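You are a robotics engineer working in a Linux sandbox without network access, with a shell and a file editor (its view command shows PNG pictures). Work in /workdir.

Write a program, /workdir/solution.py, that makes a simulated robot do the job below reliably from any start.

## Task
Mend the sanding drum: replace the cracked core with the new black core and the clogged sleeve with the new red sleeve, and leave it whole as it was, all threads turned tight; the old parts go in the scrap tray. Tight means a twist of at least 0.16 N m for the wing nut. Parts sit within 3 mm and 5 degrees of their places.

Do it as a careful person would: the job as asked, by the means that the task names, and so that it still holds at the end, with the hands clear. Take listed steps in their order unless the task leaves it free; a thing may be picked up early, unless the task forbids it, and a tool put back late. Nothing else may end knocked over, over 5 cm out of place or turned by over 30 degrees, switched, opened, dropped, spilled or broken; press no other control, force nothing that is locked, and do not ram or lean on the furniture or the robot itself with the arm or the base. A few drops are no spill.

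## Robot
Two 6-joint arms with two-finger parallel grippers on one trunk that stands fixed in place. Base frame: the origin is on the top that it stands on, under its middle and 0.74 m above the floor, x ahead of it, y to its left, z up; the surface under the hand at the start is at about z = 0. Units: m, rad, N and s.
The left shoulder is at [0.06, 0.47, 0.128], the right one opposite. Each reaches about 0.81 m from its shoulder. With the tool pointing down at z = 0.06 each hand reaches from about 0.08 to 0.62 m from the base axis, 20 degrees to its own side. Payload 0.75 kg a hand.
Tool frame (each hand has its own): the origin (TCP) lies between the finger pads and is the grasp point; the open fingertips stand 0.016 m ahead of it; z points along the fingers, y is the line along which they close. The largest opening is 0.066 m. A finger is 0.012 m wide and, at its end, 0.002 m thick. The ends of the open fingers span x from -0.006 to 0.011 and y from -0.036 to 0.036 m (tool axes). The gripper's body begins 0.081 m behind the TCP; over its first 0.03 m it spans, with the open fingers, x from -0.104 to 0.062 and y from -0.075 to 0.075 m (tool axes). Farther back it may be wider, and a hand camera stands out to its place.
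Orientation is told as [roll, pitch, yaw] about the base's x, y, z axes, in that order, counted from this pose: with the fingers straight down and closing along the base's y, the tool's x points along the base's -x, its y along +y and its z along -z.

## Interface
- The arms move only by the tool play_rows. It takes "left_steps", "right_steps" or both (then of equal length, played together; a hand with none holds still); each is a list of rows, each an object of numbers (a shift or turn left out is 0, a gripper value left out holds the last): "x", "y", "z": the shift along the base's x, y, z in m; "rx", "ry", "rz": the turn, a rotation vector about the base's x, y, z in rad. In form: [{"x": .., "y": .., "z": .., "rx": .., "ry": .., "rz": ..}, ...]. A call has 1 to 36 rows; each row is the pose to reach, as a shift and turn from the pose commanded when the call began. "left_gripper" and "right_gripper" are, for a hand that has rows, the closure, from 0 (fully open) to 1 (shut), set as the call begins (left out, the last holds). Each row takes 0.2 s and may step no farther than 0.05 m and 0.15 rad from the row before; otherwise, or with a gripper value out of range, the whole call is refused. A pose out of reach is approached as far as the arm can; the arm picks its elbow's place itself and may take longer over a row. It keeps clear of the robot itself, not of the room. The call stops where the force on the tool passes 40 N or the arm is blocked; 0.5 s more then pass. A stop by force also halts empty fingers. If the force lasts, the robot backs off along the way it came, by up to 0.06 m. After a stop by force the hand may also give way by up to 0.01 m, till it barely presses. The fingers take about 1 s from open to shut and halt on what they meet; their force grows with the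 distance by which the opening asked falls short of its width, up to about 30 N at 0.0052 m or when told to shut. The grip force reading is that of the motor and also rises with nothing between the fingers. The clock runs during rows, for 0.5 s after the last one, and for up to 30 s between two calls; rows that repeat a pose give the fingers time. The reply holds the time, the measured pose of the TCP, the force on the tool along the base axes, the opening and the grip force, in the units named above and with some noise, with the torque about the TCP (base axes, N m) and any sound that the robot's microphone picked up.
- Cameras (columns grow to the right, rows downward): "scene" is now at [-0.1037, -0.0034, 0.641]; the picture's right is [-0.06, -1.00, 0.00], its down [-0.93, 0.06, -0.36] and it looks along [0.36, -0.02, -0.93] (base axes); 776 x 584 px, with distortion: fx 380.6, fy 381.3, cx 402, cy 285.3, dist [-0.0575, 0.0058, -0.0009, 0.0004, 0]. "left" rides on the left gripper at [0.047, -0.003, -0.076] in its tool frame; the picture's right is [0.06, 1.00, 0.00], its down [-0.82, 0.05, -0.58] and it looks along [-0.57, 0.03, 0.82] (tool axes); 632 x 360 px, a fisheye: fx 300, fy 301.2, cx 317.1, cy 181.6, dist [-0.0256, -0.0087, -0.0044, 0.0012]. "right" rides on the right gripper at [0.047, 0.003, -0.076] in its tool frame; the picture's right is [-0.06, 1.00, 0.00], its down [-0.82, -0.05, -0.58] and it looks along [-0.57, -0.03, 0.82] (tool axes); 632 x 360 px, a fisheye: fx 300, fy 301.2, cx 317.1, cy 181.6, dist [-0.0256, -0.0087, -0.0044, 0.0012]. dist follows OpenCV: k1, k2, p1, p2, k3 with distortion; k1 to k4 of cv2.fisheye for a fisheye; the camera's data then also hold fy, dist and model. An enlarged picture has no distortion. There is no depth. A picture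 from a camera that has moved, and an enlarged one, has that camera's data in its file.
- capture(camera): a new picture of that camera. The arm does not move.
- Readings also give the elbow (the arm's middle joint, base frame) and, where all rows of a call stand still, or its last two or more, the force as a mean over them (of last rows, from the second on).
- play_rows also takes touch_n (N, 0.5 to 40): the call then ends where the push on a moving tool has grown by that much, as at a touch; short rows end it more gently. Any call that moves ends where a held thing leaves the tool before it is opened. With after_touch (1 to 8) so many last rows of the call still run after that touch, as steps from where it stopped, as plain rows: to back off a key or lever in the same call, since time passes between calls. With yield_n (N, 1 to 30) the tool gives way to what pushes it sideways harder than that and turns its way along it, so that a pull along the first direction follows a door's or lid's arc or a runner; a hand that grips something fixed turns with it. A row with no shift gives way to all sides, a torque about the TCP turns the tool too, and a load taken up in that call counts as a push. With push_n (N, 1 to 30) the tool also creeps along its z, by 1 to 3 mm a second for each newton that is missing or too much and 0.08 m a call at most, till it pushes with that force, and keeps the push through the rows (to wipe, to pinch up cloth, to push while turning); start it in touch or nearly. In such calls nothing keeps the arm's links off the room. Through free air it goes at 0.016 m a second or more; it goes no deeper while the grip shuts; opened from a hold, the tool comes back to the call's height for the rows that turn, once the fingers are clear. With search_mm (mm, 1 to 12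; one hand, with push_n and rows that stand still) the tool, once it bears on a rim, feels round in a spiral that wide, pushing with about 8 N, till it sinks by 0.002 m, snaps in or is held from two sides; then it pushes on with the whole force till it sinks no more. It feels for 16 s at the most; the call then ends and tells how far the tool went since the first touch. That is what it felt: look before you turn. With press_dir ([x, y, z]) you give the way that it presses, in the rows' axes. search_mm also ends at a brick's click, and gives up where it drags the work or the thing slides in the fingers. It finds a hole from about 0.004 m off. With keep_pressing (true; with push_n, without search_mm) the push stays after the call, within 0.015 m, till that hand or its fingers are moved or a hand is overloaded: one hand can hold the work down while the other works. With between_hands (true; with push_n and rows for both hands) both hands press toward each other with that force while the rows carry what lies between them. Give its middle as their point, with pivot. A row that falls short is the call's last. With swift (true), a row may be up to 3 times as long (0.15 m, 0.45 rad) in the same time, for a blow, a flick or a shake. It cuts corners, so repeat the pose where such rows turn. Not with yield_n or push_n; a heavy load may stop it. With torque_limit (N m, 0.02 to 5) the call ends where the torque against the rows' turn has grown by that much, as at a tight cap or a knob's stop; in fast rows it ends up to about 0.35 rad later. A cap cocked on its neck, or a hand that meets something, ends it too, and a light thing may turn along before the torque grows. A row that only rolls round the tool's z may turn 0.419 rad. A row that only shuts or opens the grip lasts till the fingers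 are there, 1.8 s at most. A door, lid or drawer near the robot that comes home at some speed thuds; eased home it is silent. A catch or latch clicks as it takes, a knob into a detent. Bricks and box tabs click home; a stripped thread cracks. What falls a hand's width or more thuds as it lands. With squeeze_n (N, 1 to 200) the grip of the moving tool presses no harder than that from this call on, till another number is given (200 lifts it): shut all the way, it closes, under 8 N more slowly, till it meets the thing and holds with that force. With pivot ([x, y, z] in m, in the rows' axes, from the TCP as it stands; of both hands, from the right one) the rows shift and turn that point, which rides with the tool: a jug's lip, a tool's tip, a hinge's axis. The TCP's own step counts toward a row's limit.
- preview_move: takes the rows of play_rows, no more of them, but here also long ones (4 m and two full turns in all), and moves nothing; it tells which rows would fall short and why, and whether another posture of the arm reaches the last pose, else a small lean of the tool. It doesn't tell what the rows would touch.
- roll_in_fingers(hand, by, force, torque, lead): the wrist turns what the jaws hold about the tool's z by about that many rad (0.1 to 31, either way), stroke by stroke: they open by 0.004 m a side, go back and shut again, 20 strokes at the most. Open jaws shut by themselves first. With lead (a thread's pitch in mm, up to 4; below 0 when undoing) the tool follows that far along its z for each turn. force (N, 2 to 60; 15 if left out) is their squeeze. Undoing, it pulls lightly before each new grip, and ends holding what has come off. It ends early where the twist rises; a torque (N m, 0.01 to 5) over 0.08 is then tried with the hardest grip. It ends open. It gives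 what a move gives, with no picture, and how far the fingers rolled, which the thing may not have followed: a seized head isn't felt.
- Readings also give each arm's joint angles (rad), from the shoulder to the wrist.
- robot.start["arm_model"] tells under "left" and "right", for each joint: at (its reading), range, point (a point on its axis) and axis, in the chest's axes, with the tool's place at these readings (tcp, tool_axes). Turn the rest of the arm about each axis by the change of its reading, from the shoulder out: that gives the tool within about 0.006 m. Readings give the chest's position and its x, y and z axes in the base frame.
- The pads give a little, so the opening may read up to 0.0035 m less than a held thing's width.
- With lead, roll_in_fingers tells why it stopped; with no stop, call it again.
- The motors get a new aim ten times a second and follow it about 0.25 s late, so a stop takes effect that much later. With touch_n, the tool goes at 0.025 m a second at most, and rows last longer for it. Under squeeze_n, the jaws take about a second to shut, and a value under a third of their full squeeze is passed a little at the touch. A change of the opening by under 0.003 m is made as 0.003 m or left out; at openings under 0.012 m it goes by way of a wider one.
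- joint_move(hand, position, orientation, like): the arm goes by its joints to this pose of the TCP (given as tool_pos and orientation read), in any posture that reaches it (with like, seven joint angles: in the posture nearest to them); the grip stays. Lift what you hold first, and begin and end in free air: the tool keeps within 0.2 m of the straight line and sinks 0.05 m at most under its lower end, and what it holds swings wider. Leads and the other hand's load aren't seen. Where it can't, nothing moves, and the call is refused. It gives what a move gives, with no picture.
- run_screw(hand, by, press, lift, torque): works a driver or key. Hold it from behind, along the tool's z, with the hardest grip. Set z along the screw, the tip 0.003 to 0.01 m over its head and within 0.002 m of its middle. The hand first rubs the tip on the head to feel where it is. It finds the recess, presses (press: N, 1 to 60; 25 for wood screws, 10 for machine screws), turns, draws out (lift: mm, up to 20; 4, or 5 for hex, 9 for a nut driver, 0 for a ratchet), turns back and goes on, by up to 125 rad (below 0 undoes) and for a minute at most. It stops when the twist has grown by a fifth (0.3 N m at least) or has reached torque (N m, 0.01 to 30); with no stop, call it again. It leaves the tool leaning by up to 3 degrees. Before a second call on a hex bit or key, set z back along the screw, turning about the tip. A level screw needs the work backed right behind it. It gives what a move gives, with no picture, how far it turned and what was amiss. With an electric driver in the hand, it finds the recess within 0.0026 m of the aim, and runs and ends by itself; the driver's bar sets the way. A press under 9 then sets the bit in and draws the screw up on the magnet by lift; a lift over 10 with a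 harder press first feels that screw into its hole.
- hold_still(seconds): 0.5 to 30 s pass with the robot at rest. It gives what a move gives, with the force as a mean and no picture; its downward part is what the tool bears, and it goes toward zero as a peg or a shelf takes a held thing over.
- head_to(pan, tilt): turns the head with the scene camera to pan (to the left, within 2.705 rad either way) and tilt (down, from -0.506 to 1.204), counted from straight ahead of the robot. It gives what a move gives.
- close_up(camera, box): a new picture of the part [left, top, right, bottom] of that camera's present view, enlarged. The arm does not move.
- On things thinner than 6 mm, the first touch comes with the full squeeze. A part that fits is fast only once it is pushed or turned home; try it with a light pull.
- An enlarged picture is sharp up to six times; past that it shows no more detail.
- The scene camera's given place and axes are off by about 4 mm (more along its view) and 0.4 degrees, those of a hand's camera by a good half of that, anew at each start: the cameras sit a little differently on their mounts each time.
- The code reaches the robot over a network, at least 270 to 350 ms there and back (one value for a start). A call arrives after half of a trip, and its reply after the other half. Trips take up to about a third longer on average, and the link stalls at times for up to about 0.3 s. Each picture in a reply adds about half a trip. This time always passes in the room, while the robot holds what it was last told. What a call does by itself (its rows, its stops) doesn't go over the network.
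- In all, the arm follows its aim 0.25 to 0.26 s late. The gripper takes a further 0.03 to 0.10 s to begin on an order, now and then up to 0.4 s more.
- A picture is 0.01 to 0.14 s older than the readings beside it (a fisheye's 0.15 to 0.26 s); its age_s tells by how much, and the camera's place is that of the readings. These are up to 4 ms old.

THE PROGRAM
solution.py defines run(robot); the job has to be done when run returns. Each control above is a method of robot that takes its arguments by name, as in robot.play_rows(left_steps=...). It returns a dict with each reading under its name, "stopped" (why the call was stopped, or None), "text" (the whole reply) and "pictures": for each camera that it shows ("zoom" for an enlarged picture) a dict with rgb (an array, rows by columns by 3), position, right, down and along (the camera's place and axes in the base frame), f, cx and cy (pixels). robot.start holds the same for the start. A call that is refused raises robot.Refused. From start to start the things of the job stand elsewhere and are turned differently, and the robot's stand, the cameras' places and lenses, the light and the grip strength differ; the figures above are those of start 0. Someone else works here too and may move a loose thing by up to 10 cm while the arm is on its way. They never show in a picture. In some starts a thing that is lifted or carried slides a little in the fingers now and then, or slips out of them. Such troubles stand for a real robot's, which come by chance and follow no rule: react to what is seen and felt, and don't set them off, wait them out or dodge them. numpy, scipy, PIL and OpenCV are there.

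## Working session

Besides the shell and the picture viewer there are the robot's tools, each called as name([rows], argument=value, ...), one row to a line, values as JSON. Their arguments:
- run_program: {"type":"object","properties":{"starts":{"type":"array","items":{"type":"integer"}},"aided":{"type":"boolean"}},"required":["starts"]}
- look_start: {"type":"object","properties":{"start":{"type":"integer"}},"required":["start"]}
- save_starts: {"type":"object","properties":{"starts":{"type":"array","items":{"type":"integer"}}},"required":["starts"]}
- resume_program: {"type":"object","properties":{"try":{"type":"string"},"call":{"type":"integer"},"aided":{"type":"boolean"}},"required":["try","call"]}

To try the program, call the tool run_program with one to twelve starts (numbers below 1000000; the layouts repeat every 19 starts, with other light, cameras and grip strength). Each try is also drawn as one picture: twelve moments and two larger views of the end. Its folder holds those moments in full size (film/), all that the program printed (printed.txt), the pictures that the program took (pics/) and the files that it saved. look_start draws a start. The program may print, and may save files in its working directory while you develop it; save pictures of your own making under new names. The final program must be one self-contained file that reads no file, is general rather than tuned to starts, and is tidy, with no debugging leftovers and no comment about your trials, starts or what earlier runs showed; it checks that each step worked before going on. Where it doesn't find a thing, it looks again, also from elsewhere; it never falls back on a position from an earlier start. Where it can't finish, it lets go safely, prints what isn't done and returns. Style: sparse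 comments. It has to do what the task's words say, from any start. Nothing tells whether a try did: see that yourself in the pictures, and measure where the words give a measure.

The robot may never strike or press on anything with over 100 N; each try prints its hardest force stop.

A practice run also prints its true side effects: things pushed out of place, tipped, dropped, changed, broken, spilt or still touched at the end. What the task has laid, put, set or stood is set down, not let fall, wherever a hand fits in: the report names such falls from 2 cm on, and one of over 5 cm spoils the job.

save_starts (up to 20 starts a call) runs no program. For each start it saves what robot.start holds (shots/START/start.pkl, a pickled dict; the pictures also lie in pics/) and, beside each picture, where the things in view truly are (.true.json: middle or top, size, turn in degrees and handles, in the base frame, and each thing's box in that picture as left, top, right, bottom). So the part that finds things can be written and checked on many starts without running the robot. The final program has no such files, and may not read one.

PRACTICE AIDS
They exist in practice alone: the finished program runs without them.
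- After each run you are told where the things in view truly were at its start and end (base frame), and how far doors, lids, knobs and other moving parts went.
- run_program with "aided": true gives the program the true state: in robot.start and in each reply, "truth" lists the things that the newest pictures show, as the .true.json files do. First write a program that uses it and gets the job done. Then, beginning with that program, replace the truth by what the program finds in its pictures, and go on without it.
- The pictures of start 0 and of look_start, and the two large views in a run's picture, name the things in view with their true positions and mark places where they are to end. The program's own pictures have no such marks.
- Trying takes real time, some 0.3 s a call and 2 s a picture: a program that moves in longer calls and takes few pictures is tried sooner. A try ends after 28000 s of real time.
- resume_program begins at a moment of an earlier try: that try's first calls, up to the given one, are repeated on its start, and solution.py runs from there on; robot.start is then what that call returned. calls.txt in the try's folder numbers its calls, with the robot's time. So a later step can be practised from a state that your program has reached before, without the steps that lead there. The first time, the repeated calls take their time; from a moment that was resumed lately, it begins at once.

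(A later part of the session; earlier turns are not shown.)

```bash
cd /workdir/dev; ls; cat fin.sh; cat mk.sh; wc -l p*.py; md5sum ../solution.py old/*.py
```

```text
a2.pkl
a2.py
a3.py
a4.py
a5.py
ctl0.py
ctl1.py
ds.py
dv.py
e1.py
e10.py
e11.py
e12.py
e13.py
e14.py
e15.py
e16.py
e17.py
e18.py
e19.py
e2.py
e20.py
e21.py
e22.py
e3.py
e4.py
e5.py
e6.py
e7.py
e8.py
e9.py
fin.sh
fit0.py
kin0.py
lib0.py
mk.sh
mont.py
old
p1.py
p2.py
p3.py
p4.py
p5.py
p6.py
plot.py
res.py
sf.py
st.py
sub.py
t1.py
t10.py
t11.py
t12.py
t13.py
t14.py
t15.py
t16.py
t17.py
t18.py
t19.py
t2.py
t20.py
t21.py
t22.py
t23.py
t24.py
t25.py
t26.py
t27.py
t28.py
t29.py
t29o.py
t3.py
t30.py
t31.py
t32.py
t33.py
t34.pkl
t34.py
t35.py
t36.py
t37.py
t38.py
t39.py
t4.py
t40.py
t41.py
t42.py
t5.py
t6.py
t7.py
t8.py
t9.py
tl.py
tq.py
tr.sh
truth.py
tv.py
vis0.py
cd /workdir/dev; cat p1.py p2.py p3.py p4.py p5.py p6.py | python3 -c "
import re,sys; open('/workdir/solution.py','w').write(re.sub(r'\n{4,}','\n\n\n',sys.stdin.read()))"; python3 -c "import ast;ast.parse(open('/workdir/solution.py').read())"; md5sum /workdir/solution.py; wc -l /workdir/solution.py
cd /workdir/dev; cat p1.py p2.py p3.py p4.py p5.py dv.py $1 > ../solution.py; python3 -c "import ast;ast.parse(open('/workdir/solution.py').read())"
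   87 p1.py
  295 p2.py
  138 p3.py
  227 p4.py
  652 p5.py
   12 p6.py
   15 plot.py
 1426 total
b5ee3505ac092c28ddaf264c34453b97  ../solution.py
f693365025859b887bef046fb3dfb31c  old/dv.py
2564ea3125703fcac9535d492fb464b1  old/final_045.py
091c9b9af2333b0e7b221ae0d41c9b59  old/final_047.py
b3d05d2cd2409f3af6d37a3f28969404  old/p1.py
5c34d397f8ec96d758feae8230e288bc  old/p2.py
a250de5ab324c58487195550d58ace0a  old/p3.py
885948bc78411ca058866a3f8ca3a52e  old/p4.py
39d5555e1ab58a5bf5151fc1d0bb4ca3  old/p4_033.py
7fdee288cc86931730de7f62da9aefb2  old/p4_042.py
4ea5280f3c28399fcd8494e180041097  old/p5.py
86383929db4418df1bbeb4f2a6d0120b  old/p5_033.py
01eb6585c4e57844153d1251f6575ae7  old/p5_040.py
c49aff7cbac849fabe8077b0d7461790  old/p5_042.py
```

```bash
cd /workdir/dev; cat p4.py
```

```text
NARROW, WIDE = [187, 0, 447, 260], [67, 0, 567, 360]
EYE, SIGHT = np.array([.047, 0, -.076]), np.array([-.34, 0, .94])
PAD, FINGERTIP = np.array([.003, 0, .009]), np.array([.003, 0, .0168])
OPEN, TRAVEL = .066, .205
MARGINS = .003, -.002, -.006
TILTS = (0, .2, .35, .5, .62, .75, -.2, -.35, -.5, -.62)
LOOKOUTS = np.array([[.09, 0, 0], [.03, .14, 0], [.03, -.14, 0], [-.1, .1, 0], [-.1, -.1, 0], [.1, .3, 0], [.1, -.3, 0]])
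OLD_STACK = ['cracked core', 'clogged sleeve', 'washer', 'wing nut']
SCRAP, SPARES = ('clogged sleeve', 'cracked core'), ('black core', 'red sleeve')
PERCHING = 'wing nut', 'clogged sleeve', 'red sleeve'
NUT_FREE, PITCH = .145, .0015
FORK, SWING = .52, 1.92
# Opening on the part, height of the grip over its foot, reach of the fingertips past that, squeeze.
GRIPS = {'wing nut': (.0467, .0185, .0143, 25), 'washer': (.0500, .006, .0033, 28),
         'clogged sleeve': (.0508, .024, .008, 8), 'red sleeve': (.0498, .023, .008, 10),
         'cracked core': (.045, .024, .008, 20), 'black core': (.0435, .023, .008, 15)}
# Boxes round the open hand in its own axes: lowest and highest corner.
FINGERS = [[[max(-3 - .33 * d, -25), -35 - .42 * d, 16 - d], [min(9 + .33 * d, 31), 35 + .42 * d, 26 - d]]
           for d in range(10, 101, 10)]
HULL = np.array(FINGERS + [[[-37, -80, -140], [39, 80, -78]], [[28, -18, -105], [66, 18, -67]],
                           [[-108, -29, -150], [0, 29, -83]], [[-75, -75, -300], [62, 75, -140]]]) / 1000
HEELS = np.array([[.066, 0, -.067], [-.108, 0, -.083]])
# The robot's own parts on the bench: the leaning post of its head, and the foot of an arm.
POST = np.vstack([rings((42, z)) - [z / 6000, 0, 0] for z in range(50, 400, 25)])[::4]
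FOOT = rings((110, 20), (85, 80), (70, 160))[::2]


def viewing(point, yaw, tilt, distance):
    return tool(point, yaw, tilt) @ pose(-EYE - distance * SIGHT)


def backed(grip, distance):
    """The pose from which the camera sees what this grip is to take."""
    return grip @ pose(PAD - EYE - distance * SIGHT)


def keyed(name, T):
    return name == 'wing nut' or slant(T) > .1


def crosswise(name, T, yaw):
    """Whether this heading takes the nut by its hub, or a lying part by its ends."""
    return keyed(name, T) and abs(wrap(yaw - heading(T), np.pi)) > .7


def opening(name, T, yaw):
    return .044 if name == 'wing nut' and crosswise(name, T, yaw) else OPEN


def gripping(name, T, yaw, tilt):
    _, height, depth, _ = GRIPS[name]
    if crosswise(name, T, yaw):
        height, depth = (.008, .005) if name == 'wing nut' else (height, .023)
    point = apply(T, [0, 0, height])
    room = (point[2] - foot(name, T)[2] - .005 * abs(np.sin(tilt))) / np.cos(tilt)
    return tool(point, yaw, tilt) @ pose([0, 0, min(depth, room)] - FINGERTIP)


def putting(name, held, spot, yaw, tilt):
    T = tool([0, 0, 0], yaw, tilt)
    return pose(spot - foot(name, T @ held)) @ T


def tidied(name, T):
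    """The same pose of a part, level if it nearly is, and with a round part's y axis level."""
    if slant(T) < .1:
        return upright(*T[:3, 3], heading(T))
    if name == 'wing nut':
        return T
    return upright(*T[:3, 3], np.arctan2(T[1, 2], T[0, 2])) @ pose([0, 0, 0], turn([0, slant(T), 0]))


def aloft(T):
    return lifted(T, max(0, TRAVEL - T[2, 3]))


def aside(T, tilt):
    """The pose from which the camera sees the spindle past a held part."""
    return upright(*(.01 if tilt > 0 else .028) * np.array([np.cos(heading(T)), np.sin(heading(T))])) @ T


def cloud(shape, T):
    points = np.vstack([np.linspace(p, np.roll(p, 1, 0), 20).reshape(-1, 3) for p, _, _ in shape])
    return np.unique((apply(T, points) / .005).round(), axis=0) * .005


def clearance(T, points, width=OPEN):
    out = abs(apply(inv(T), points)[:, None] - HULL.mean(1)) - np.diff(HULL, axis=1)[:, 0] / 2
    out[:, :len(FINGERS), 1] += (OPEN - width) / 2
    return min((norm(out.clip(0), axis=2) + out.max(2).clip(max=0)).min(), apply(T, HEELS)[:, 2].min() - .003)


class Hand(Arm):
    """An arm with its camera, and what it holds."""

    def __init__(self, robot, side):
        super().__init__(robot, side)
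        self.mount, self.views = np.eye(4), []
        self.stand = self.load = self.held = self.span = None
        self.resting = False

    def azimuth(self, point):
        return np.arctan2(*(point - self.chain.points[0])[1::-1])

    def twist(self, T):
        return wrap(heading(T) - self.azimuth(T[:3, 3]))

    def posture(self, T):
        swing = wrap(self.azimuth(T[:3, 3]) - self.azimuth(self.chain.tip[:3, 3]))
        return self.chain.solve(T, [self.chain.zero[0] + self.chain.axes[0, 2] * swing, 0, 1.4, 0, 1.5, 0])

    def reaches(self, T):
        q, (low, high) = self.posture(T), self.chain.limits.T
        inside = (q > low + .15).all() and (q < high - .15).all()
        return inside and q[2] > .62 and norm(gap(self.chain.forward(q)[0], T)) < .001

    def outward(self, T, distance):
        return upright(*distance * unit((T[:3, 3] - self.chain.points[0])[:2])) @ T

    def admits(self, T, margin):
        """Whether the robot's guard against meeting itself lets the hand get there."""
        goal = self.chain.forward(self.posture(self.outward(lifted(T, -.01), -margin)) - self.offsets)[0]
        poses = [aloft(self.where()), *self.route(goal)[:2], *between(aloft(goal), goal, .008, 1)]
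        short = re.search(r'short: row ([\d, ]+)', self.robot.preview_move(**self.rows(poses))['text'])
        return not short or max(map(int, re.findall(r'\d+', short[1]))) < 4

    def go(self, *goals, **options):
        self.resting = False
        stop = self.move(*goals, **options)
        if self.load and abs(self.reading('grip_width') - self.span) > .005:
            name, self.load = self.load, None
            raise Mishap(f'the {name} has left the fingers')
        if stop:
            raise Mishap(f'the {self.side} arm was stopped')

    def lower(self, goal):
        """Goes down in short stages; returns whether the way was free."""
        for T in between(self.where(), goal, .014, 1):
            self.go(T, step=.005, learn=False)
            lag = gap(T, self.where())[2]
            if lag > .006:
                self.play([lifted(self.command, -.004)])
                if gap(T, self.where())[2] > lag - .002:
                    return False
        return True

    def enclose(self, goal, width=OPEN):
        self.travel(lifted(goal, .05))
        self.go(lifted(goal, .04), grip=1 - width / OPEN)
        if not self.lower(goal):
            raise Mishap('the fingers came down on something')
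        self.settle(goal)

    def swing(self, spot, twist, pace=.41, **options):
        """Rolls the hand over this spot to this twist; returns whether it met resistance."""
        for _ in range(5):
            stop = self.roll(twist - self.twist(self.where()), pace, **options)
            if not stop or 'left the tool' not in stop:
                break
            self.move(pose(spot, self.where()[:3, :3]), learn=False)
        return bool(stop)

    def rise(self):
        if self.hemmed_in:
            self.go(self.outward(lifted(self.where(), .005), .012), learn=False)
        if self.where()[2, 3] < TRAVEL - .01:
            self.go(aloft(self.where()), step=.015)
        if not self.load and self.reading('grip_width') < .064:
            self.grip(0)
        if self.adrift:
            self.anchor()

    def route(self, goal):
        ends = aloft(self.where()), aloft(goal)
        middle = (ends[0][:3, 3] + ends[1][:3, 3]) / 2
        twist, tilt = np.mean([(self.twist(T), lean(T)) for T in ends], 0)
        return tool(middle, self.azimuth(middle) + twist, tilt), ends[1], goal

    def travel(self, goal):
        way = gap(self.where(), goal)
        if norm(way[:2]) < .04 and norm(way[3:]) < .5 and abs(self.twist(goal) - self.twist(self.where())) < .5:
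            return self.go(goal, step=.015)
        self.rise()
        self.go(*self.route(goal))

    def rest(self):
        if not self.resting:
            self.travel(tool([.3, self.chain.points[0, 1], .32], 0))
            self.resting = True

    def shot(self, box=NARROW):
        picture = self.robot.close_up(camera=self.side, box=box)['pictures']['zoom']
        return Shot(picture, self.where() @ self.mount @ inv(self.read()))

    def look(self, box=NARROW):
        shot = self.shot(box)
        shot.cover(fingers(self.reading('grip_width')), self.where())
        return shot

    def sight_fingers(self):
        """Finds where the camera truly sits on the hand."""
        T, share = self.shot().match(fingers(self.reading('grip_width')), self.where(), [.003] * 3 + [.004] * 3, 40)
        if share > .6:
            self.mount = inv(T) @ self.where() @ self.mount
        return share > .6

    def learn(self, stand, anchor):
        """Fits the joints' offsets to all views of the stand."""
        self.views.append((self.joints(), inv(self.where()) @ stand @ pose([0, 0, .1])))

        def errors(x):
            misses = [gap(upright(*x[6:8], .1, x[8]), self.chain.forward(q + x[:6])[0] @ seen) for q, seen in self.views]
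            return np.r_[np.ravel(misses / np.repeat([.001, .005], 3)), x[:6] / [.02, .02, .02, .04, .04, .06],
                         (x[6:8] - anchor[:2, 3]) / .006]

        start = np.r_[self.offsets, stand[:2, 3], heading(stand)]
        self.offsets = least_squares(errors, start, x_scale=.01, loss='soft_l1', f_scale=2).x[:6]
        self.keep_stand(self.where() @ self.views[-1][1] @ pose([0, 0, -.1]))

    def keep_stand(self, T):
        self.stand = upright(*(apply(T, [0, 0, .14]) - [0, 0, .14]), heading(T))

    def release(self):
        self.load = None
        self.grip(max(0, .85 - self.reading('grip_width') / OPEN), squeeze_n=200)
```

```bash
cd /workdir/dev; cat p5.py
```

```text
class Bench:
    """What is where, and how the hands can get at it."""

    def __init__(self, hands):
        self.hands = hands
        self.stack = list(OLD_STACK)
        self.nut = upright(0, 0, SEATS['wing nut'])
        self.places = {}
        self.clutter = np.zeros((0, 3))
        self.failed_grips = []
        self.laid = set(SPARES)

    def shape(self, name):
        return stand_shape(self.stack) if name == 'stand' else SHAPES[name]

    def seated(self, name):
        return self.nut if name == 'wing nut' else pose([0, 0, SEATS[name]])

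    def over(self, name, spot, margin=0.):
        size = np.array(PATCHES[name][0])
        return (abs(apply(inv(self.places[name]), spot)[:2]) < size / 2 - margin).all()

    def perched(self, spot):
        return spot[2] > .05 and self.over('stand', spot)

    def grounded(self, name, T, shot):
        """The pose moved along the line of sight on to whatever lies under it."""
        spot, ray = foot(name, T), T[:3, 3] - shot.T[:3, 3]
        floor = .008 if self.over('stand', spot, .006) else .004 if self.over('tray', spot) else 0
        return tidied(name, T if self.perched(spot) else pose(ray * (floor - spot[2]) / ray[2]) @ T)

    def move_tray(self, T):
        before = self.places.get('tray', T)
        after = upright(*T[:2, 3], 0, heading(before) + wrap(heading(T) - heading(before), np.pi))
        for name, place in self.places.items():
            if name in GRIPS and self.over('tray', foot(name, place)):
                self.places[name] = after @ inv(before) @ place
        self.places['tray'] = after

    def cover_tall(self, shot, name, spot):
        """Masks the tall things that stand between the camera and this spot."""
        eye = shot.T[:3, 3]
        for other, T in self.places.items():
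            pieces = [apply(T, piece[0]) for piece in self.shape(other) if other != name]
            shot.covers += [shot.hull(p) for p in pieces
                            if p[:, 2].max() > spot[2] + .04 and norm(p.mean(0) - eye) < norm(spot - eye)]

    def note_clutter(self, shot):
        tints, seen = shot.chart(0.)
        strange = (seen & ~is_bench(*tints) & (tints[0] > -.9)).astype(np.uint8)
        strange = cv2.morphologyEx(strange, cv2.MORPH_OPEN, np.ones((5, 5)))
        strange = cv2.morphologyEx(strange, cv2.MORPH_CLOSE, np.ones((9, 9)))
        heights = np.minimum(1.6 * CELL * strange.cumsum(0) + .02, .3)
        rim = (strange > cv2.erode(strange, np.ones((3, 3)))) | (strange > 0) & (np.indices(strange.shape) % 6 == 0).all(0)
        feet = [FOOT + [*hand.chain.points[0, :2], 0] for hand in self.hands]
        self.clutter = np.vstack([np.c_[GRID[rim], heights[rim]], POST, *feet])

    def obstacles(self, near, *skip):
        points = np.vstack([self.clutter] + [cloud(self.shape(n), T) for n, T in self.places.items() if n not in skip])
        return np.vstack([points[norm(points[:, :2] - near[:2], axis=1) < .35], [0, 0, -1]])

    def nearest_first(self, spot):
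        return sorted(self.hands, key=lambda hand: norm(spot - hand.chain.points[0]))

    def clear_view(self, but=None):
        for hand in self.hands:
            if hand is not but:
                hand.rest()

    def hopeless(self, grip):
        return sum(norm(gap(grip, T) / np.repeat([.02, .18], 3)) < 1 for T in self.failed_grips) > 1

    def best_yaw(self, hand, spot, tilt, poses, skip, yaws, margin=MARGINS[0], width=OPEN):
        """The roomiest heading in which the hand reaches all poses; the first of them is the grip."""
        azimuth, points = hand.azimuth(spot), self.obstacles(spot, *skip)
        twists = np.arange(-2.25, 2.3, .25) if yaws is None else wrap(np.array(yaws) - azimuth)
        options = []
        for twist in twists[abs(twists) < 2.75]:
            grip, *others = poses(azimuth + twist)
            room = min(clearance(grip, points, width), *(clearance(T, points) for T in others))
            if room > margin:
                options.append(((.002 + .01 * abs(tilt)) * abs(twist) - min(room, .02), azimuth + twist))
        for _, yaw in sorted(options):
            if all(map(hand.reaches, poses(yaw))) and not self.hopeless(poses(yaw)[0]):
                self.clear_view(but=hand)
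                if hand.admits(poses(yaw)[0], .015 if margin > 0 else 0):
                    return yaw
        return None

    def stand_view(self, hand, yaw, tilt, distance=.22):
        stand = self.places['stand'] if hand.stand is None else hand.stand
        return viewing(stand[:3, 3] + [0, 0, .07], yaw, tilt, distance)

    def yaw_at_stand(self, hand, name, tilt, mounting, yaws=None):
        def poses(yaw):
            grip = gripping(name, lifted(self.places['stand'], SEATS[name]), yaw, tilt)
            return [grip, aside(aloft(grip), tilt) if mounting else aloft(grip), self.stand_view(hand, yaw, tilt)]
        return self.best_yaw(hand, self.places['stand'][:3, 3], tilt, poses, ['stand', name], yaws)

    def yaw_on_bench(self, hand, name, tilt, grip, yaws, margin=MARGINS[0], width=OPEN):
        def poses(yaw):
            T = grip(yaw, tilt)
            return [T, aloft(T), backed(T, .18)]
        spot = grip(0, 0)[:3, 3]
        skip = [name, 'stand'] if self.perched(spot) else [name]
        return self.best_yaw(hand, spot, tilt, poses, skip, yaws, margin, width)

    def parking_spots(self, hand, name, lying):
        stand = self.places['stand'][:3, 3]
        home = self.places['tray'][:3, 3] if name in SCRAP else stand
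        spots = np.dstack([GRID, 0 * GRID[..., 0]])[::8, ::8].reshape(-1, 3)
        spots = spots[(norm(spots - stand, axis=1) < .28) & (spots[:, 0] > .08)]
        room = cKDTree(self.obstacles(stand, name)[:, :2]).query(spots[:, :2])[0]
        merit = np.minimum(room, .11) - .1 * norm(spots - stand, axis=1)
        for user in {hand, self.nearest_first(home)[0]}:
            merit -= .4 * norm((spots - user.chain.points[0])[:, :2], axis=1).clip(.45)
        chosen = []
        for i in np.argsort(-merit):
            if room[i] > .045 and not self.over('tray', spots[i]) and all(norm(spots[i] - spot) > .035 for spot in chosen):
                chosen.append(spots[i])
        return chosen[:24 if lying else 12]

    def tray_spots(self, hand, name):
        spots = apply(self.places['tray'], [[x, y, .004] for x in (-.036, .036) for y in (0, -.02, .02)])
        order = np.tile([0, 1, 1], 2) - norm(spots - hand.chain.points[0], axis=1)
        others = [foot(n, T) for n, T in self.places.items() if n in GRIPS and n != name]
        return [spot for spot in spots[np.argsort(order)] if all(norm(spot - p) > .06 for p in others)]

    def can_stand_up(self, name, spot, axis):
        """Whether there will be room to stand up a part that is laid at this spot with its axis this way."""
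        T = upright(*spot, np.arctan2(axis[1], axis[0])) @ resting(name, RESTS[name][1][0], 0)
        points = self.obstacles(spot, name)
        for (yaws, tilt, end), hand in product(self.ways(name, T, 'bench'), self.hands):
            grip = gripping(name, T, yaws[0], tilt)
            if abs(tilt - end) > 1 and abs(hand.twist(grip)) < 2.5 and all(
                    clearance(P, points) > .008 and hand.reaches(P) for P in (grip, aloft(grip), backed(grip, .18))):
                return True
        return False

    def plan_drop(self, hand, name, held, target, tilt):
        """The spot and the heading for putting a held part down, if this hand can."""
        if target == 'stand':
            yaw = self.yaw_at_stand(hand, name, tilt, True)
            return None if yaw is None else (self.places['stand'][:3, 3], yaw)
        lying = slant(tool([0, 0, 0], 0, tilt) @ held) > .8
        for spot in self.tray_spots(hand, name) if target == 'tray' else self.parking_spots(hand, name, lying):
            put, yaws = partial(putting, name, held, spot), None
            if lying and name not in SCRAP:
                yaws = [yaw for yaw in hand.azimuth(spot) + np.arange(-2, 2.1, .5)
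                        if self.can_stand_up(name, spot, (put(yaw, tilt) @ held)[:3, 2])]
            yaw = self.yaw_on_bench(hand, name, tilt, put, yaws)
            if yaw is not None:
                return spot, yaw
        return None

    def ways(self, name, T, target):
        """Headings and tilts for taking a part and for putting it down, those that stand it up first."""
        both = heading(T) + np.array([0, np.pi])
        options = []
        if slant(T) < .1:
            options = [(i, both if keyed(name, T) else None, tilt, tilt) for i, tilt in enumerate(TILTS)]
        for yaw, tilt in product(both, TILTS if slant(T) >= .1 and target != 'stand' else ()):
            tip = np.arctan2(T[:2, 2] @ [np.cos(yaw), np.sin(yaw)], T[2, 2])
            for rest in (0, np.sign(tip) * RESTS[name][1][0], tip) if target == 'bench' else (tip,):
                end = np.clip(tilt + tip - rest, -.75, .88)
                miss = abs(tilt + tip - rest - end)
                if miss < .42:
                    options.append((abs(rest) + miss + .2 * abs(tilt) + .1 * abs(end), [yaw], tilt, end))
        options = [option[1:] for option in sorted(options, key=lambda option: option[0])]
        if target == 'bench' and keyed(name, T) and name not in self.stack:
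            angles = np.linspace(.8, 2.34, 9) if name == 'wing nut' else [1.57]
            options += [(np.add.outer(both, angles).ravel(), tilt, tilt) for tilt in TILTS]
        return options

    def plan(self, name, target, margin):
        """Hand, heading and tilt for taking a part, and the tilt for putting it down."""
        T = self.places['stand'] @ self.seated(name) if name in self.stack else self.places[name]
        for (yaws, tilt, end), hand in product(self.ways(name, T, target), self.nearest_first(T[:3, 3])):
            if name in self.stack:
                yaw = self.yaw_at_stand(hand, name, tilt, False, yaws)
            else:
                width = OPEN if yaws is None else opening(name, T, yaws[0])
                yaw = self.yaw_on_bench(hand, name, tilt, partial(gripping, name, T), yaws, margin, width)
            if yaw is not None and self.plan_drop(hand, name, inv(gripping(name, T, yaw, tilt)) @ T, target, end):
                return hand, yaw, tilt, end
        return None

    def moves(self, name, target):
        """The move that is wanted, then those that may open the way for it; scrap can change hands on the spindle."""
        def near(T, distance):
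            return [other for other, place in self.places.items()
                    if other in GRIPS and other != name and norm(gap(T, place)[:2]) < distance]
        moves = [(name, target)]
        if target == 'tray':
            moves += [(other, 'tray' if other in SCRAP else 'bench') for other in near(self.places['tray'], .03)]
            if self.stack == OLD_STACK[:OLD_STACK.index(name)]:
                moves.append((name, 'stand'))
        return moves + [(other, 'bench') for other in [name] + near(self.places.get(name, self.places['stand']), .09)]

    def vantage(self, spot, distance):
        """Brings a hand to where its camera has a free view of the spot; returns that hand."""
        points = self.obstacles(spot)
        tall = cKDTree(points[(points[:, 2] > spot[2] + .06) | (points[:, 2] < 0)])
        for twist, tilt, hand in product((0, 1, -1, 2, -2), (0, .35, .62), self.nearest_first(spot)):
            view = viewing(spot, hand.azimuth(spot) + twist, tilt, distance)
            sight = np.linspace(apply(view, EYE), spot, 20)
            if tall.query(sight)[0].min() > .02 and hand.reaches(view) and clearance(view, points) > .015:
                self.clear_view(but=hand)
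                hand.travel(view)
                return hand
        return None


class Job(Bench):
    def __init__(self, robot):
        super().__init__([Hand(robot, 'left'), Hand(robot, 'right')])
        self.robot = robot
        self.scene_error = np.eye(4)
        self.first_sight = None

    def scene(self, box=None):
        if box is None:
            return Shot(self.robot.capture(camera='scene')['pictures']['scene'], self.scene_error)
        return Shot(self.robot.close_up(camera='scene', box=box)['pictures']['zoom'], self.scene_error)

    def overviews(self, near, box=WIDE):
        """Pictures of the bench from the head and then from the hands, each with the means of looking at a spot in it."""
        self.clear_view()
        for pan, tilt in (0., 1.1), (.6 if near[1] > 0 else -.6, 1.2):
            self.robot.head_to(pan=pan, tilt=tilt)
            shot = self.scene()
            yield shot, lambda spot: self.scene(shot.box_round(spot))
        middle = self.places.get('stand', pose([.2, 0, 0]))[:3, 3]
        for spot in middle + LOOKOUTS:
            hand = self.vantage(spot, .33)
            if hand:
                yield hand.look(box), lambda spot: hand.look()

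    def survey(self):
        for shot, _ in self.overviews(np.zeros(3)):
            first = self.first_sight = self.first_sight or shot
            for name in [name for name in PATCHES if name not in self.places]:
                T = shot.find(name, self.shape(name))
                if T is not None:
                    self.places[name] = T
                    shot.cover(self.shape(name), T)
                    first.cover(self.shape(name), T)
            self.note_clutter(first)
            if len(self.places) == len(PATCHES):
                return
        raise Trouble('not found: ' + ', '.join(name for name in PATCHES if name not in self.places))

    def find_tray(self):
        for shot, _ in self.overviews(self.places['tray'][:3, 3]):
            T = shot.find('tray', SHAPES['tray'])
            if T is not None:
                return self.move_tray(T)
        raise Trouble('the tray was not found')

    def follow_spares(self, shot):
        for name in set(SPARES) & set(self.places):
            T = shot.find(name, SHAPES[name])
            if T is not None and .012 < norm(gap(T, self.places[name])[:2]) < .12:
                self.places[name] = T

    def traces(self, name, shot):
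        """Spots where this picture may show the part."""
        height = body(name, np.eye(4))[:, 2].mean()
        self.cover_tall(shot, name, np.array([-9, 0, 0]))
        (tints, seen), (before, bare) = shot.chart(height), self.first_sight.chart(height)
        changed = norm(tints - before, axis=0) > .2
        mask = PATCHES[name][2](*tints) & (changed | ~bare) if name in PATCHES else changed & (norm(tints, axis=0) > .2)
        seen &= cKDTree(self.clutter[:, :2]).query(GRID, distance_upper_bound=.02)[0] > .012
        for other in set(self.places) & set(GRIPS):
            seen &= norm(GRID - foot(other, self.places[other])[:2], axis=2) > .03
        spots = [T[:2, 3] for T in patches((.03 + height,) * 2, mask, mask, seen)]
        return [np.r_[GRID[mask & seen & (norm(GRID - spot, axis=2) < .045)].mean(0), 0] for spot in spots]

    def spotted(self, name, shot, spot):
< truncated lines 281-332 >
... in self.stack if name != doubtful]
        stand, share = shot.match(stand_shape(stack), guess, np.repeat(spread, 3), reach)
        if doubtful:
            T, other = shot.match(stand_shape(stack + [doubtful]), guess, np.repeat(spread, 3), reach)
            if doubtful == 'wing nut' or other > np.clip(share + .08, .66, .85):
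                stack.append(doubtful)
                stand, share = (T, other) if other > share else (stand, share)
        if share < .45:
            raise Mishap('the stand was not recognised')
        if 'wing nut' in stack:
            guesses = [stand @ upright(0, 0, z, a) for z in (SEATS['wing nut'], NUT_FREE) for a in np.arange(0, np.pi, .13)]
            nut, share = shot.likeliest(SHAPES['wing nut'], guesses, [.0005, .0005, .003, .01, .01, .1], 0, 4)
            if share > .55:
                self.nut = upright(0, 0, (inv(stand) @ nut)[2, 3], heading(nut) - heading(stand))
            elif doubtful:
                stack.pop()
            else:
                raise Mishap('the wing nut was not recognised')
        self.stack = stack
        hand.learn(stand, self.places['stand'])

    def overhead(self):
        """The hand, heading and tilt for working straight over the spindle."""
        spot = self.places['stand'][:3, 3]
        for tilt, hand in product((0, .1, .2), self.nearest_first(spot)):
            if hand.reaches(tool(spot + [0, 0, TRAVEL], hand.azimuth(spot), tilt)):
                return hand, hand.azimuth(spot), tilt
        raise Trouble('the spindle is out of reach')

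    def on_spindle(self, name):
        self.see_stand(*self.overhead(), doubtful=name)
        return name in self.stack

    def calibrate(self):
        spot = self.places['stand'][:3, 3]
        for hand in self.hands:
            if not hand.sight_fingers():
                self.clear_view(but=hand)
                hand.travel(tool([.25, .6 * hand.chain.points[0, 1], .3], 0))
                if not hand.sight_fingers():
                    raise Mishap('the fingertips were not recognised')
            for twist, distance in (0, .27), (-1.2, .22), (1.2, .22), (0, .22):
                views = [(hand.azimuth(spot) + twist * (.4 if tilt else 1), tilt, distance) for tilt in TILTS]
                view = next((v for v in views if hand.reaches(aloft(self.stand_view(hand, *v)))), None)
                if view:
                    with suppress(Mishap):
                        self.see_stand(hand, *view)
            if len(hand.views) < 2:
                raise Mishap('the stand was not recognised')
        error = upright(*np.mean([hand.stand[:2, 3] for hand in self.hands], 0) - spot[:2])
        self.scene_error, self.first_sight.T = error @ self.scene_error, error @ self.first_sight.T
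        self.places = {name: error @ T for name, T in self.places.items()}
        self.clutter = apply(error, self.clutter)

    def half_turns_up(self):
        return 2 * (self.nut[2, 3] - SEATS['wing nut']) / PITCH

    def strokes(self, sense, paces, **options):
        """Pushes the wings round by half turns, the fingers between them; returns whether they resisted."""
        hand, azimuth, tilt = self.overhead()
        twist = wrap(heading(hand.stand @ self.nut) + np.pi / 2 - azimuth + sense * .35, np.pi) - sense * .35
        goal = tool(hand.stand[:3, 3] + [0, 0, .151], azimuth, tilt) @ upright(0, 0, -PAD[2], -twist)
        hand.enclose(goal)
        for i, pace in enumerate(paces):
            if i:
                hand.swing(goal[:3, 3], -sense * SWING, grip=0)
                hand.keep_at(goal[:3, 3])
            if hand.swing(goal[:3, 3], sense * SWING, pace, grip=FORK, **options):
                return True
        return False

    def loosen(self):
        hand = self.overhead()[0]
        for _ in range(4):
            if not self.on_spindle('wing nut') or self.nut[2, 3] > NUT_FREE - .002:
                return
            self.strokes(1, [.41] * int(16 - self.half_turns_up()))
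            hand.grip(0)
            hand.rise()
        raise Trouble('the wing nut does not come loose')

    def tighten(self):
        hand = self.overhead()[0]
        if not self.on_spindle('wing nut'):
            self.attempt(self.carry, 'wing nut', 'stand')
            raise Mishap('the wing nut had come off')
        quick = int(np.clip(self.half_turns_up() - 2, 0, 11))
        if not self.strokes(-1, [.3] * quick + [.04] * 7, torque_limit=.15):
            self.free_hands()
            if self.on_spindle('wing nut') and self.nut[2, 3] > NUT_FREE - .002:
                self.attempt(self.carry, 'wing nut', 'bench')
            raise Mishap('the wing nut did not come to bear')
        for _ in range(30):
            hand.roll(-.02)
            if hand.reading('torque')[2] > .35:
                break
        else:
            raise Mishap('the wing nut is not tight')
        hand.roll(.3)
        hand.grip(0)
        hand.rise()
        if not self.on_spindle('wing nut') or self.half_turns_up() > 3:
            raise Mishap('the wing nut is not down')

    def see_part(self, hand, name, least=.55):
        """Looks at a loose part; returns how far it is from where it was taken to be."""
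        before, shot = self.places.pop(name), hand.look()
        self.cover_tall(shot, name, foot(name, before))
        tip = .01 if slant(before) < .1 else .08
        T, share = shot.match(SHAPES[name], before, [.015, .015, .002, tip, tip, .15], 100)
        if share < .8:
            other, better = shot.recognise(name, foot(name, before))
            if better > max(share + .1, .72):
                T, share = self.grounded(name, other, shot), better
        if share < least:
            raise Mishap(f'the {name} is not where it was')
        self.places[name] = tidied(name, T)
        return cKDTree(body(name, before)).query(body(name, T))[0].max()

    def aim(self, hand, name, yaw, tilt):
        """Looks at a part until it is sure where it is; returns its pose and the grip for it."""
        def grip(T):
            return gripping(name, T, yaw + keyed(name, T) * wrap(heading(T) - heading(planned), np.pi), tilt)

        planned = self.places['stand'] @ self.seated(name) if name in self.stack else self.places[name]
        if name in self.stack:
            self.see_stand(hand, yaw, tilt)
            return hand.stand @ self.seated(name), grip(hand.stand @ self.seated(name))
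        self.clear_view(but=hand)
        for distance in .18, .145, .145, .145:
            hand.travel(backed(grip(self.places[name]), distance))
            change = self.see_part(hand, name)
            if change > .015 or abs(slant(self.places[name]) - slant(planned)) > .1:
                break
            if distance < .15 and change < .004:
                return self.places[name], grip(self.places[name])
        raise Mishap(f'the {name} has moved')

    def pick(self, hand, name, yaw, tilt):
        T, grip = self.aim(hand, name, yaw, tilt)
        self.failed_grips.append(grip)
        hand.enclose(grip, opening(name, T, heading(grip)))
        self.stack = [other for other in self.stack if other != name]
        self.places.pop(name, None)
        self.laid.discard(name)
        width, _, _, squeeze = GRIPS[name]
        hand.span = hand.grip(1, squeeze_n=squeeze)
        square = slant(T) < .1 and not crosswise(name, T, heading(grip))
        if abs(hand.span - width) > .004 and (square or hand.span < .008):
            raise Mishap(f'the fingers missed the {name}')
        self.failed_grips.pop()
        hand.load, hand.held = name, inv(hand.where()) @ (upright(*T[:3, 3], heading(grip)) if square else T)
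        hand.go(aloft(grip), step=.008)

    @staticmethod
    def see_held(hand, shot):
        """Finds how the part now sits in the fingers; returns whether it is still held well."""
        squash = [1.025, .97, 1] if hand.load == 'black core' else 1
        shape = [(points * squash, *rest) for points, *rest in SHAPES[hand.load]]
        before, reach = hand.where() @ hand.held, shot.pixels(.009, hand.where()[:3, 3])
        now, least = before, .55
        for slide in 0, .015, .03:
            T, share = shot.match(shape, lifted(before, -slide), [.004, .002, .006, .01, .15, .05], reach)
            if share > least:
                now, least = T, share + .1
            if share > .85:
                break
        hand.held = inv(hand.where()) @ now
        shot.cover(shape, now)
        return now is not before and before[2, 3] - now[2, 3] < .009

    def tray_in_place(self, shot):
        before = self.places['tray']
        T, share = shot.fit(SHAPES['tray'], before, [.015, .015, .002, .005, .005, .1], 60)
        if share < .4:
            self.find_tray()
        else:
            self.move_tray(T)
        return share >= .4 and norm(gap(before, T)[:2]) < .006

    def set_down(self, hand, target, tilt):
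        name = hand.load
        for _ in range(5):
            drop = self.plan_drop(hand, name, hand.held, target, tilt)
            if drop is None:
                break
            spot, yaw = drop
            self.clear_view(but=hand)
            hand.travel(lifted(putting(name, hand.held, spot, yaw, tilt), .06))
            shot, tray = hand.look(WIDE), self.places['tray']
            self.see_held(hand, shot)
            if target == 'tray' and not self.tray_in_place(shot):
                continue
            goal = putting(name, hand.held, spot + gap(tray, self.places['tray'])[:3], yaw, tilt)
            hand.go(lifted(goal, .05))
            hand.lower(lifted(goal, -.002))
            if gap(goal, hand.where())[2] < .012:
                T = goal @ hand.held
                self.places[name] = upright(*foot(name, T), heading(T)) if slant(T) < .5 else tidied(name, T)
                hand.release()
                self.laid.add(name)
                hand.go(lifted(goal, .05), step=.008)
                hand.grip(0)
                hand.travel(backed(goal, .18))
                self.see_part(hand, name)
                return
            self.clutter = np.vstack([self.clutter, foot(name, hand.where() @ hand.held)])
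            hand.rise()
        raise Mishap(f'there is no room for the {name}')

    def see_spindle(self, hand, shot):
        stand, share = shot.fit(stand_shape(self.stack), hand.stand, np.repeat([.002, .003], 3))
        if share > .45:
            hand.keep_stand(stand)
        if 'sleeve' not in hand.load:
            reach = shot.pixels(.0035, apply(hand.stand, [0, 0, TIP]))
            stand, share = shot.fit(SPINDLE_END, hand.stand, [.002, .002, .0005, 1e-5, 1e-5, 1e-5], reach)
            if share > .8:
                hand.keep_stand(stand)

    def thread_on(self, hand, tilt):
        name = hand.load
        yaw = self.yaw_at_stand(hand, name, tilt, True)
        if yaw is None:
            raise Mishap('the way to the spindle is not free')
        entry = SEATS['washer'] if 'sleeve' in name else TIP
        seat = NUT_FREE if name == 'wing nut' else SEATS[name]

        def at(height):
            return upright(*hand.stand[:2, 3], hand.stand[2, 3] + height, yaw) @ inv(hand.held)

        def height():
            return (hand.where() @ hand.held)[2, 3] - hand.stand[2, 3]

        for _ in range(3):
            hand.travel(aside(at(TIP + .02), tilt))
            shot = hand.look()
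            if not self.see_held(hand, shot):
                raise Mishap(f'the {name} has shifted in the fingers')
            self.see_spindle(hand, shot)
            hand.go(at(TIP + .014), at(entry + .014), step=.008)
            hand.settle(at(entry + .006), .0007)
            hand.go(at(max(entry - .011, seat - .004)), step=.003, learn=False)
            if height() < entry - .005:
                hand.lower(at(seat - .004))
                if height() < seat + .004:
                    hand.release()
                    hand.rise()
                    return self.see_stand(hand, yaw, tilt, doubtful=name)
            hand.go(at(TIP + .02), step=.008)
        raise Mishap(f'the {name} does not go on')

    def transfer(self, name, target, margin):
        """Takes a part there in one go, if a hand can."""
        plan = self.plan(name, target, margin)
        if plan:
            hand, yaw, tilt, end = plan
            self.pick(hand, name, yaw, tilt)
            if target == 'stand':
                self.thread_on(hand, end)
            else:
                self.set_down(hand, target, end)
        return bool(plan)

    def arrived(self, name, target):
        if target == 'stand' or name in self.stack:
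            return target == 'stand' and name in self.stack
        spot = foot(name, self.places[name])
        if target == 'tray':
            return name in self.laid and self.over('tray', spot, .015)
        return not self.perched(spot) and not self.over('tray', spot)

    def carry(self, name, target):
        for _ in range(8):
            if name not in self.stack and name not in self.places:
                self.search(name)
            if self.arrived(name, target):
                return
            if not any(self.transfer(*move, margin) for margin in MARGINS for move in self.moves(name, target)):
                raise Trouble(f'no hand can get at the {name}')
        raise Trouble(f'the {name} could not be brought to its place')

    def check_scrap(self):
        self.find_tray()
        for name in SCRAP:
            if name in self.places:
                spot = foot(name, self.places.pop(name))
                self.spotted(name, self.scene(self.scene().box_round(spot)), spot)
            self.carry(name, 'tray')

    def free_hands(self):
        for hand in self.hands:
            if hand.load:
                hand.rise()
                self.set_down(hand, 'bench', lean(hand.where()))
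            elif hand.reading('grip_width') < .06:
                hand.release()
            hand.rise()

    def attempt(self, step, *details):
        for _ in range(8):
            try:
                self.free_hands()
                return step(*details)
            except (Mishap, self.robot.Refused) as mishap:
                print(f'Trying again: {mishap}.')
        raise Trouble('it failed again and again')

    def steps(self):
        moves = [(f'take off the {name}', self.carry, name, 'bench') for name in ('wing nut', 'washer')]
        moves += [(f'scrap the {name}', self.carry, name, 'tray') for name in SCRAP]
        moves += [(f'put on the {name}', self.carry, name, 'stand') for name in (*SPARES, 'washer', 'wing nut')]
        return [('find the things', self.survey), ('measure the stand', self.calibrate), ('undo the wing nut', self.loosen),
                *moves, ('tighten the wing nut', self.tighten), ('check the scrap tray', self.check_scrap),
                ('clear the hands', self.clear_view)]

    def withdraw(self):
        for step in self.free_hands, self.free_hands, self.clear_view:
            with suppress(Mishap, Trouble, self.robot.Refused):
                step()
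```

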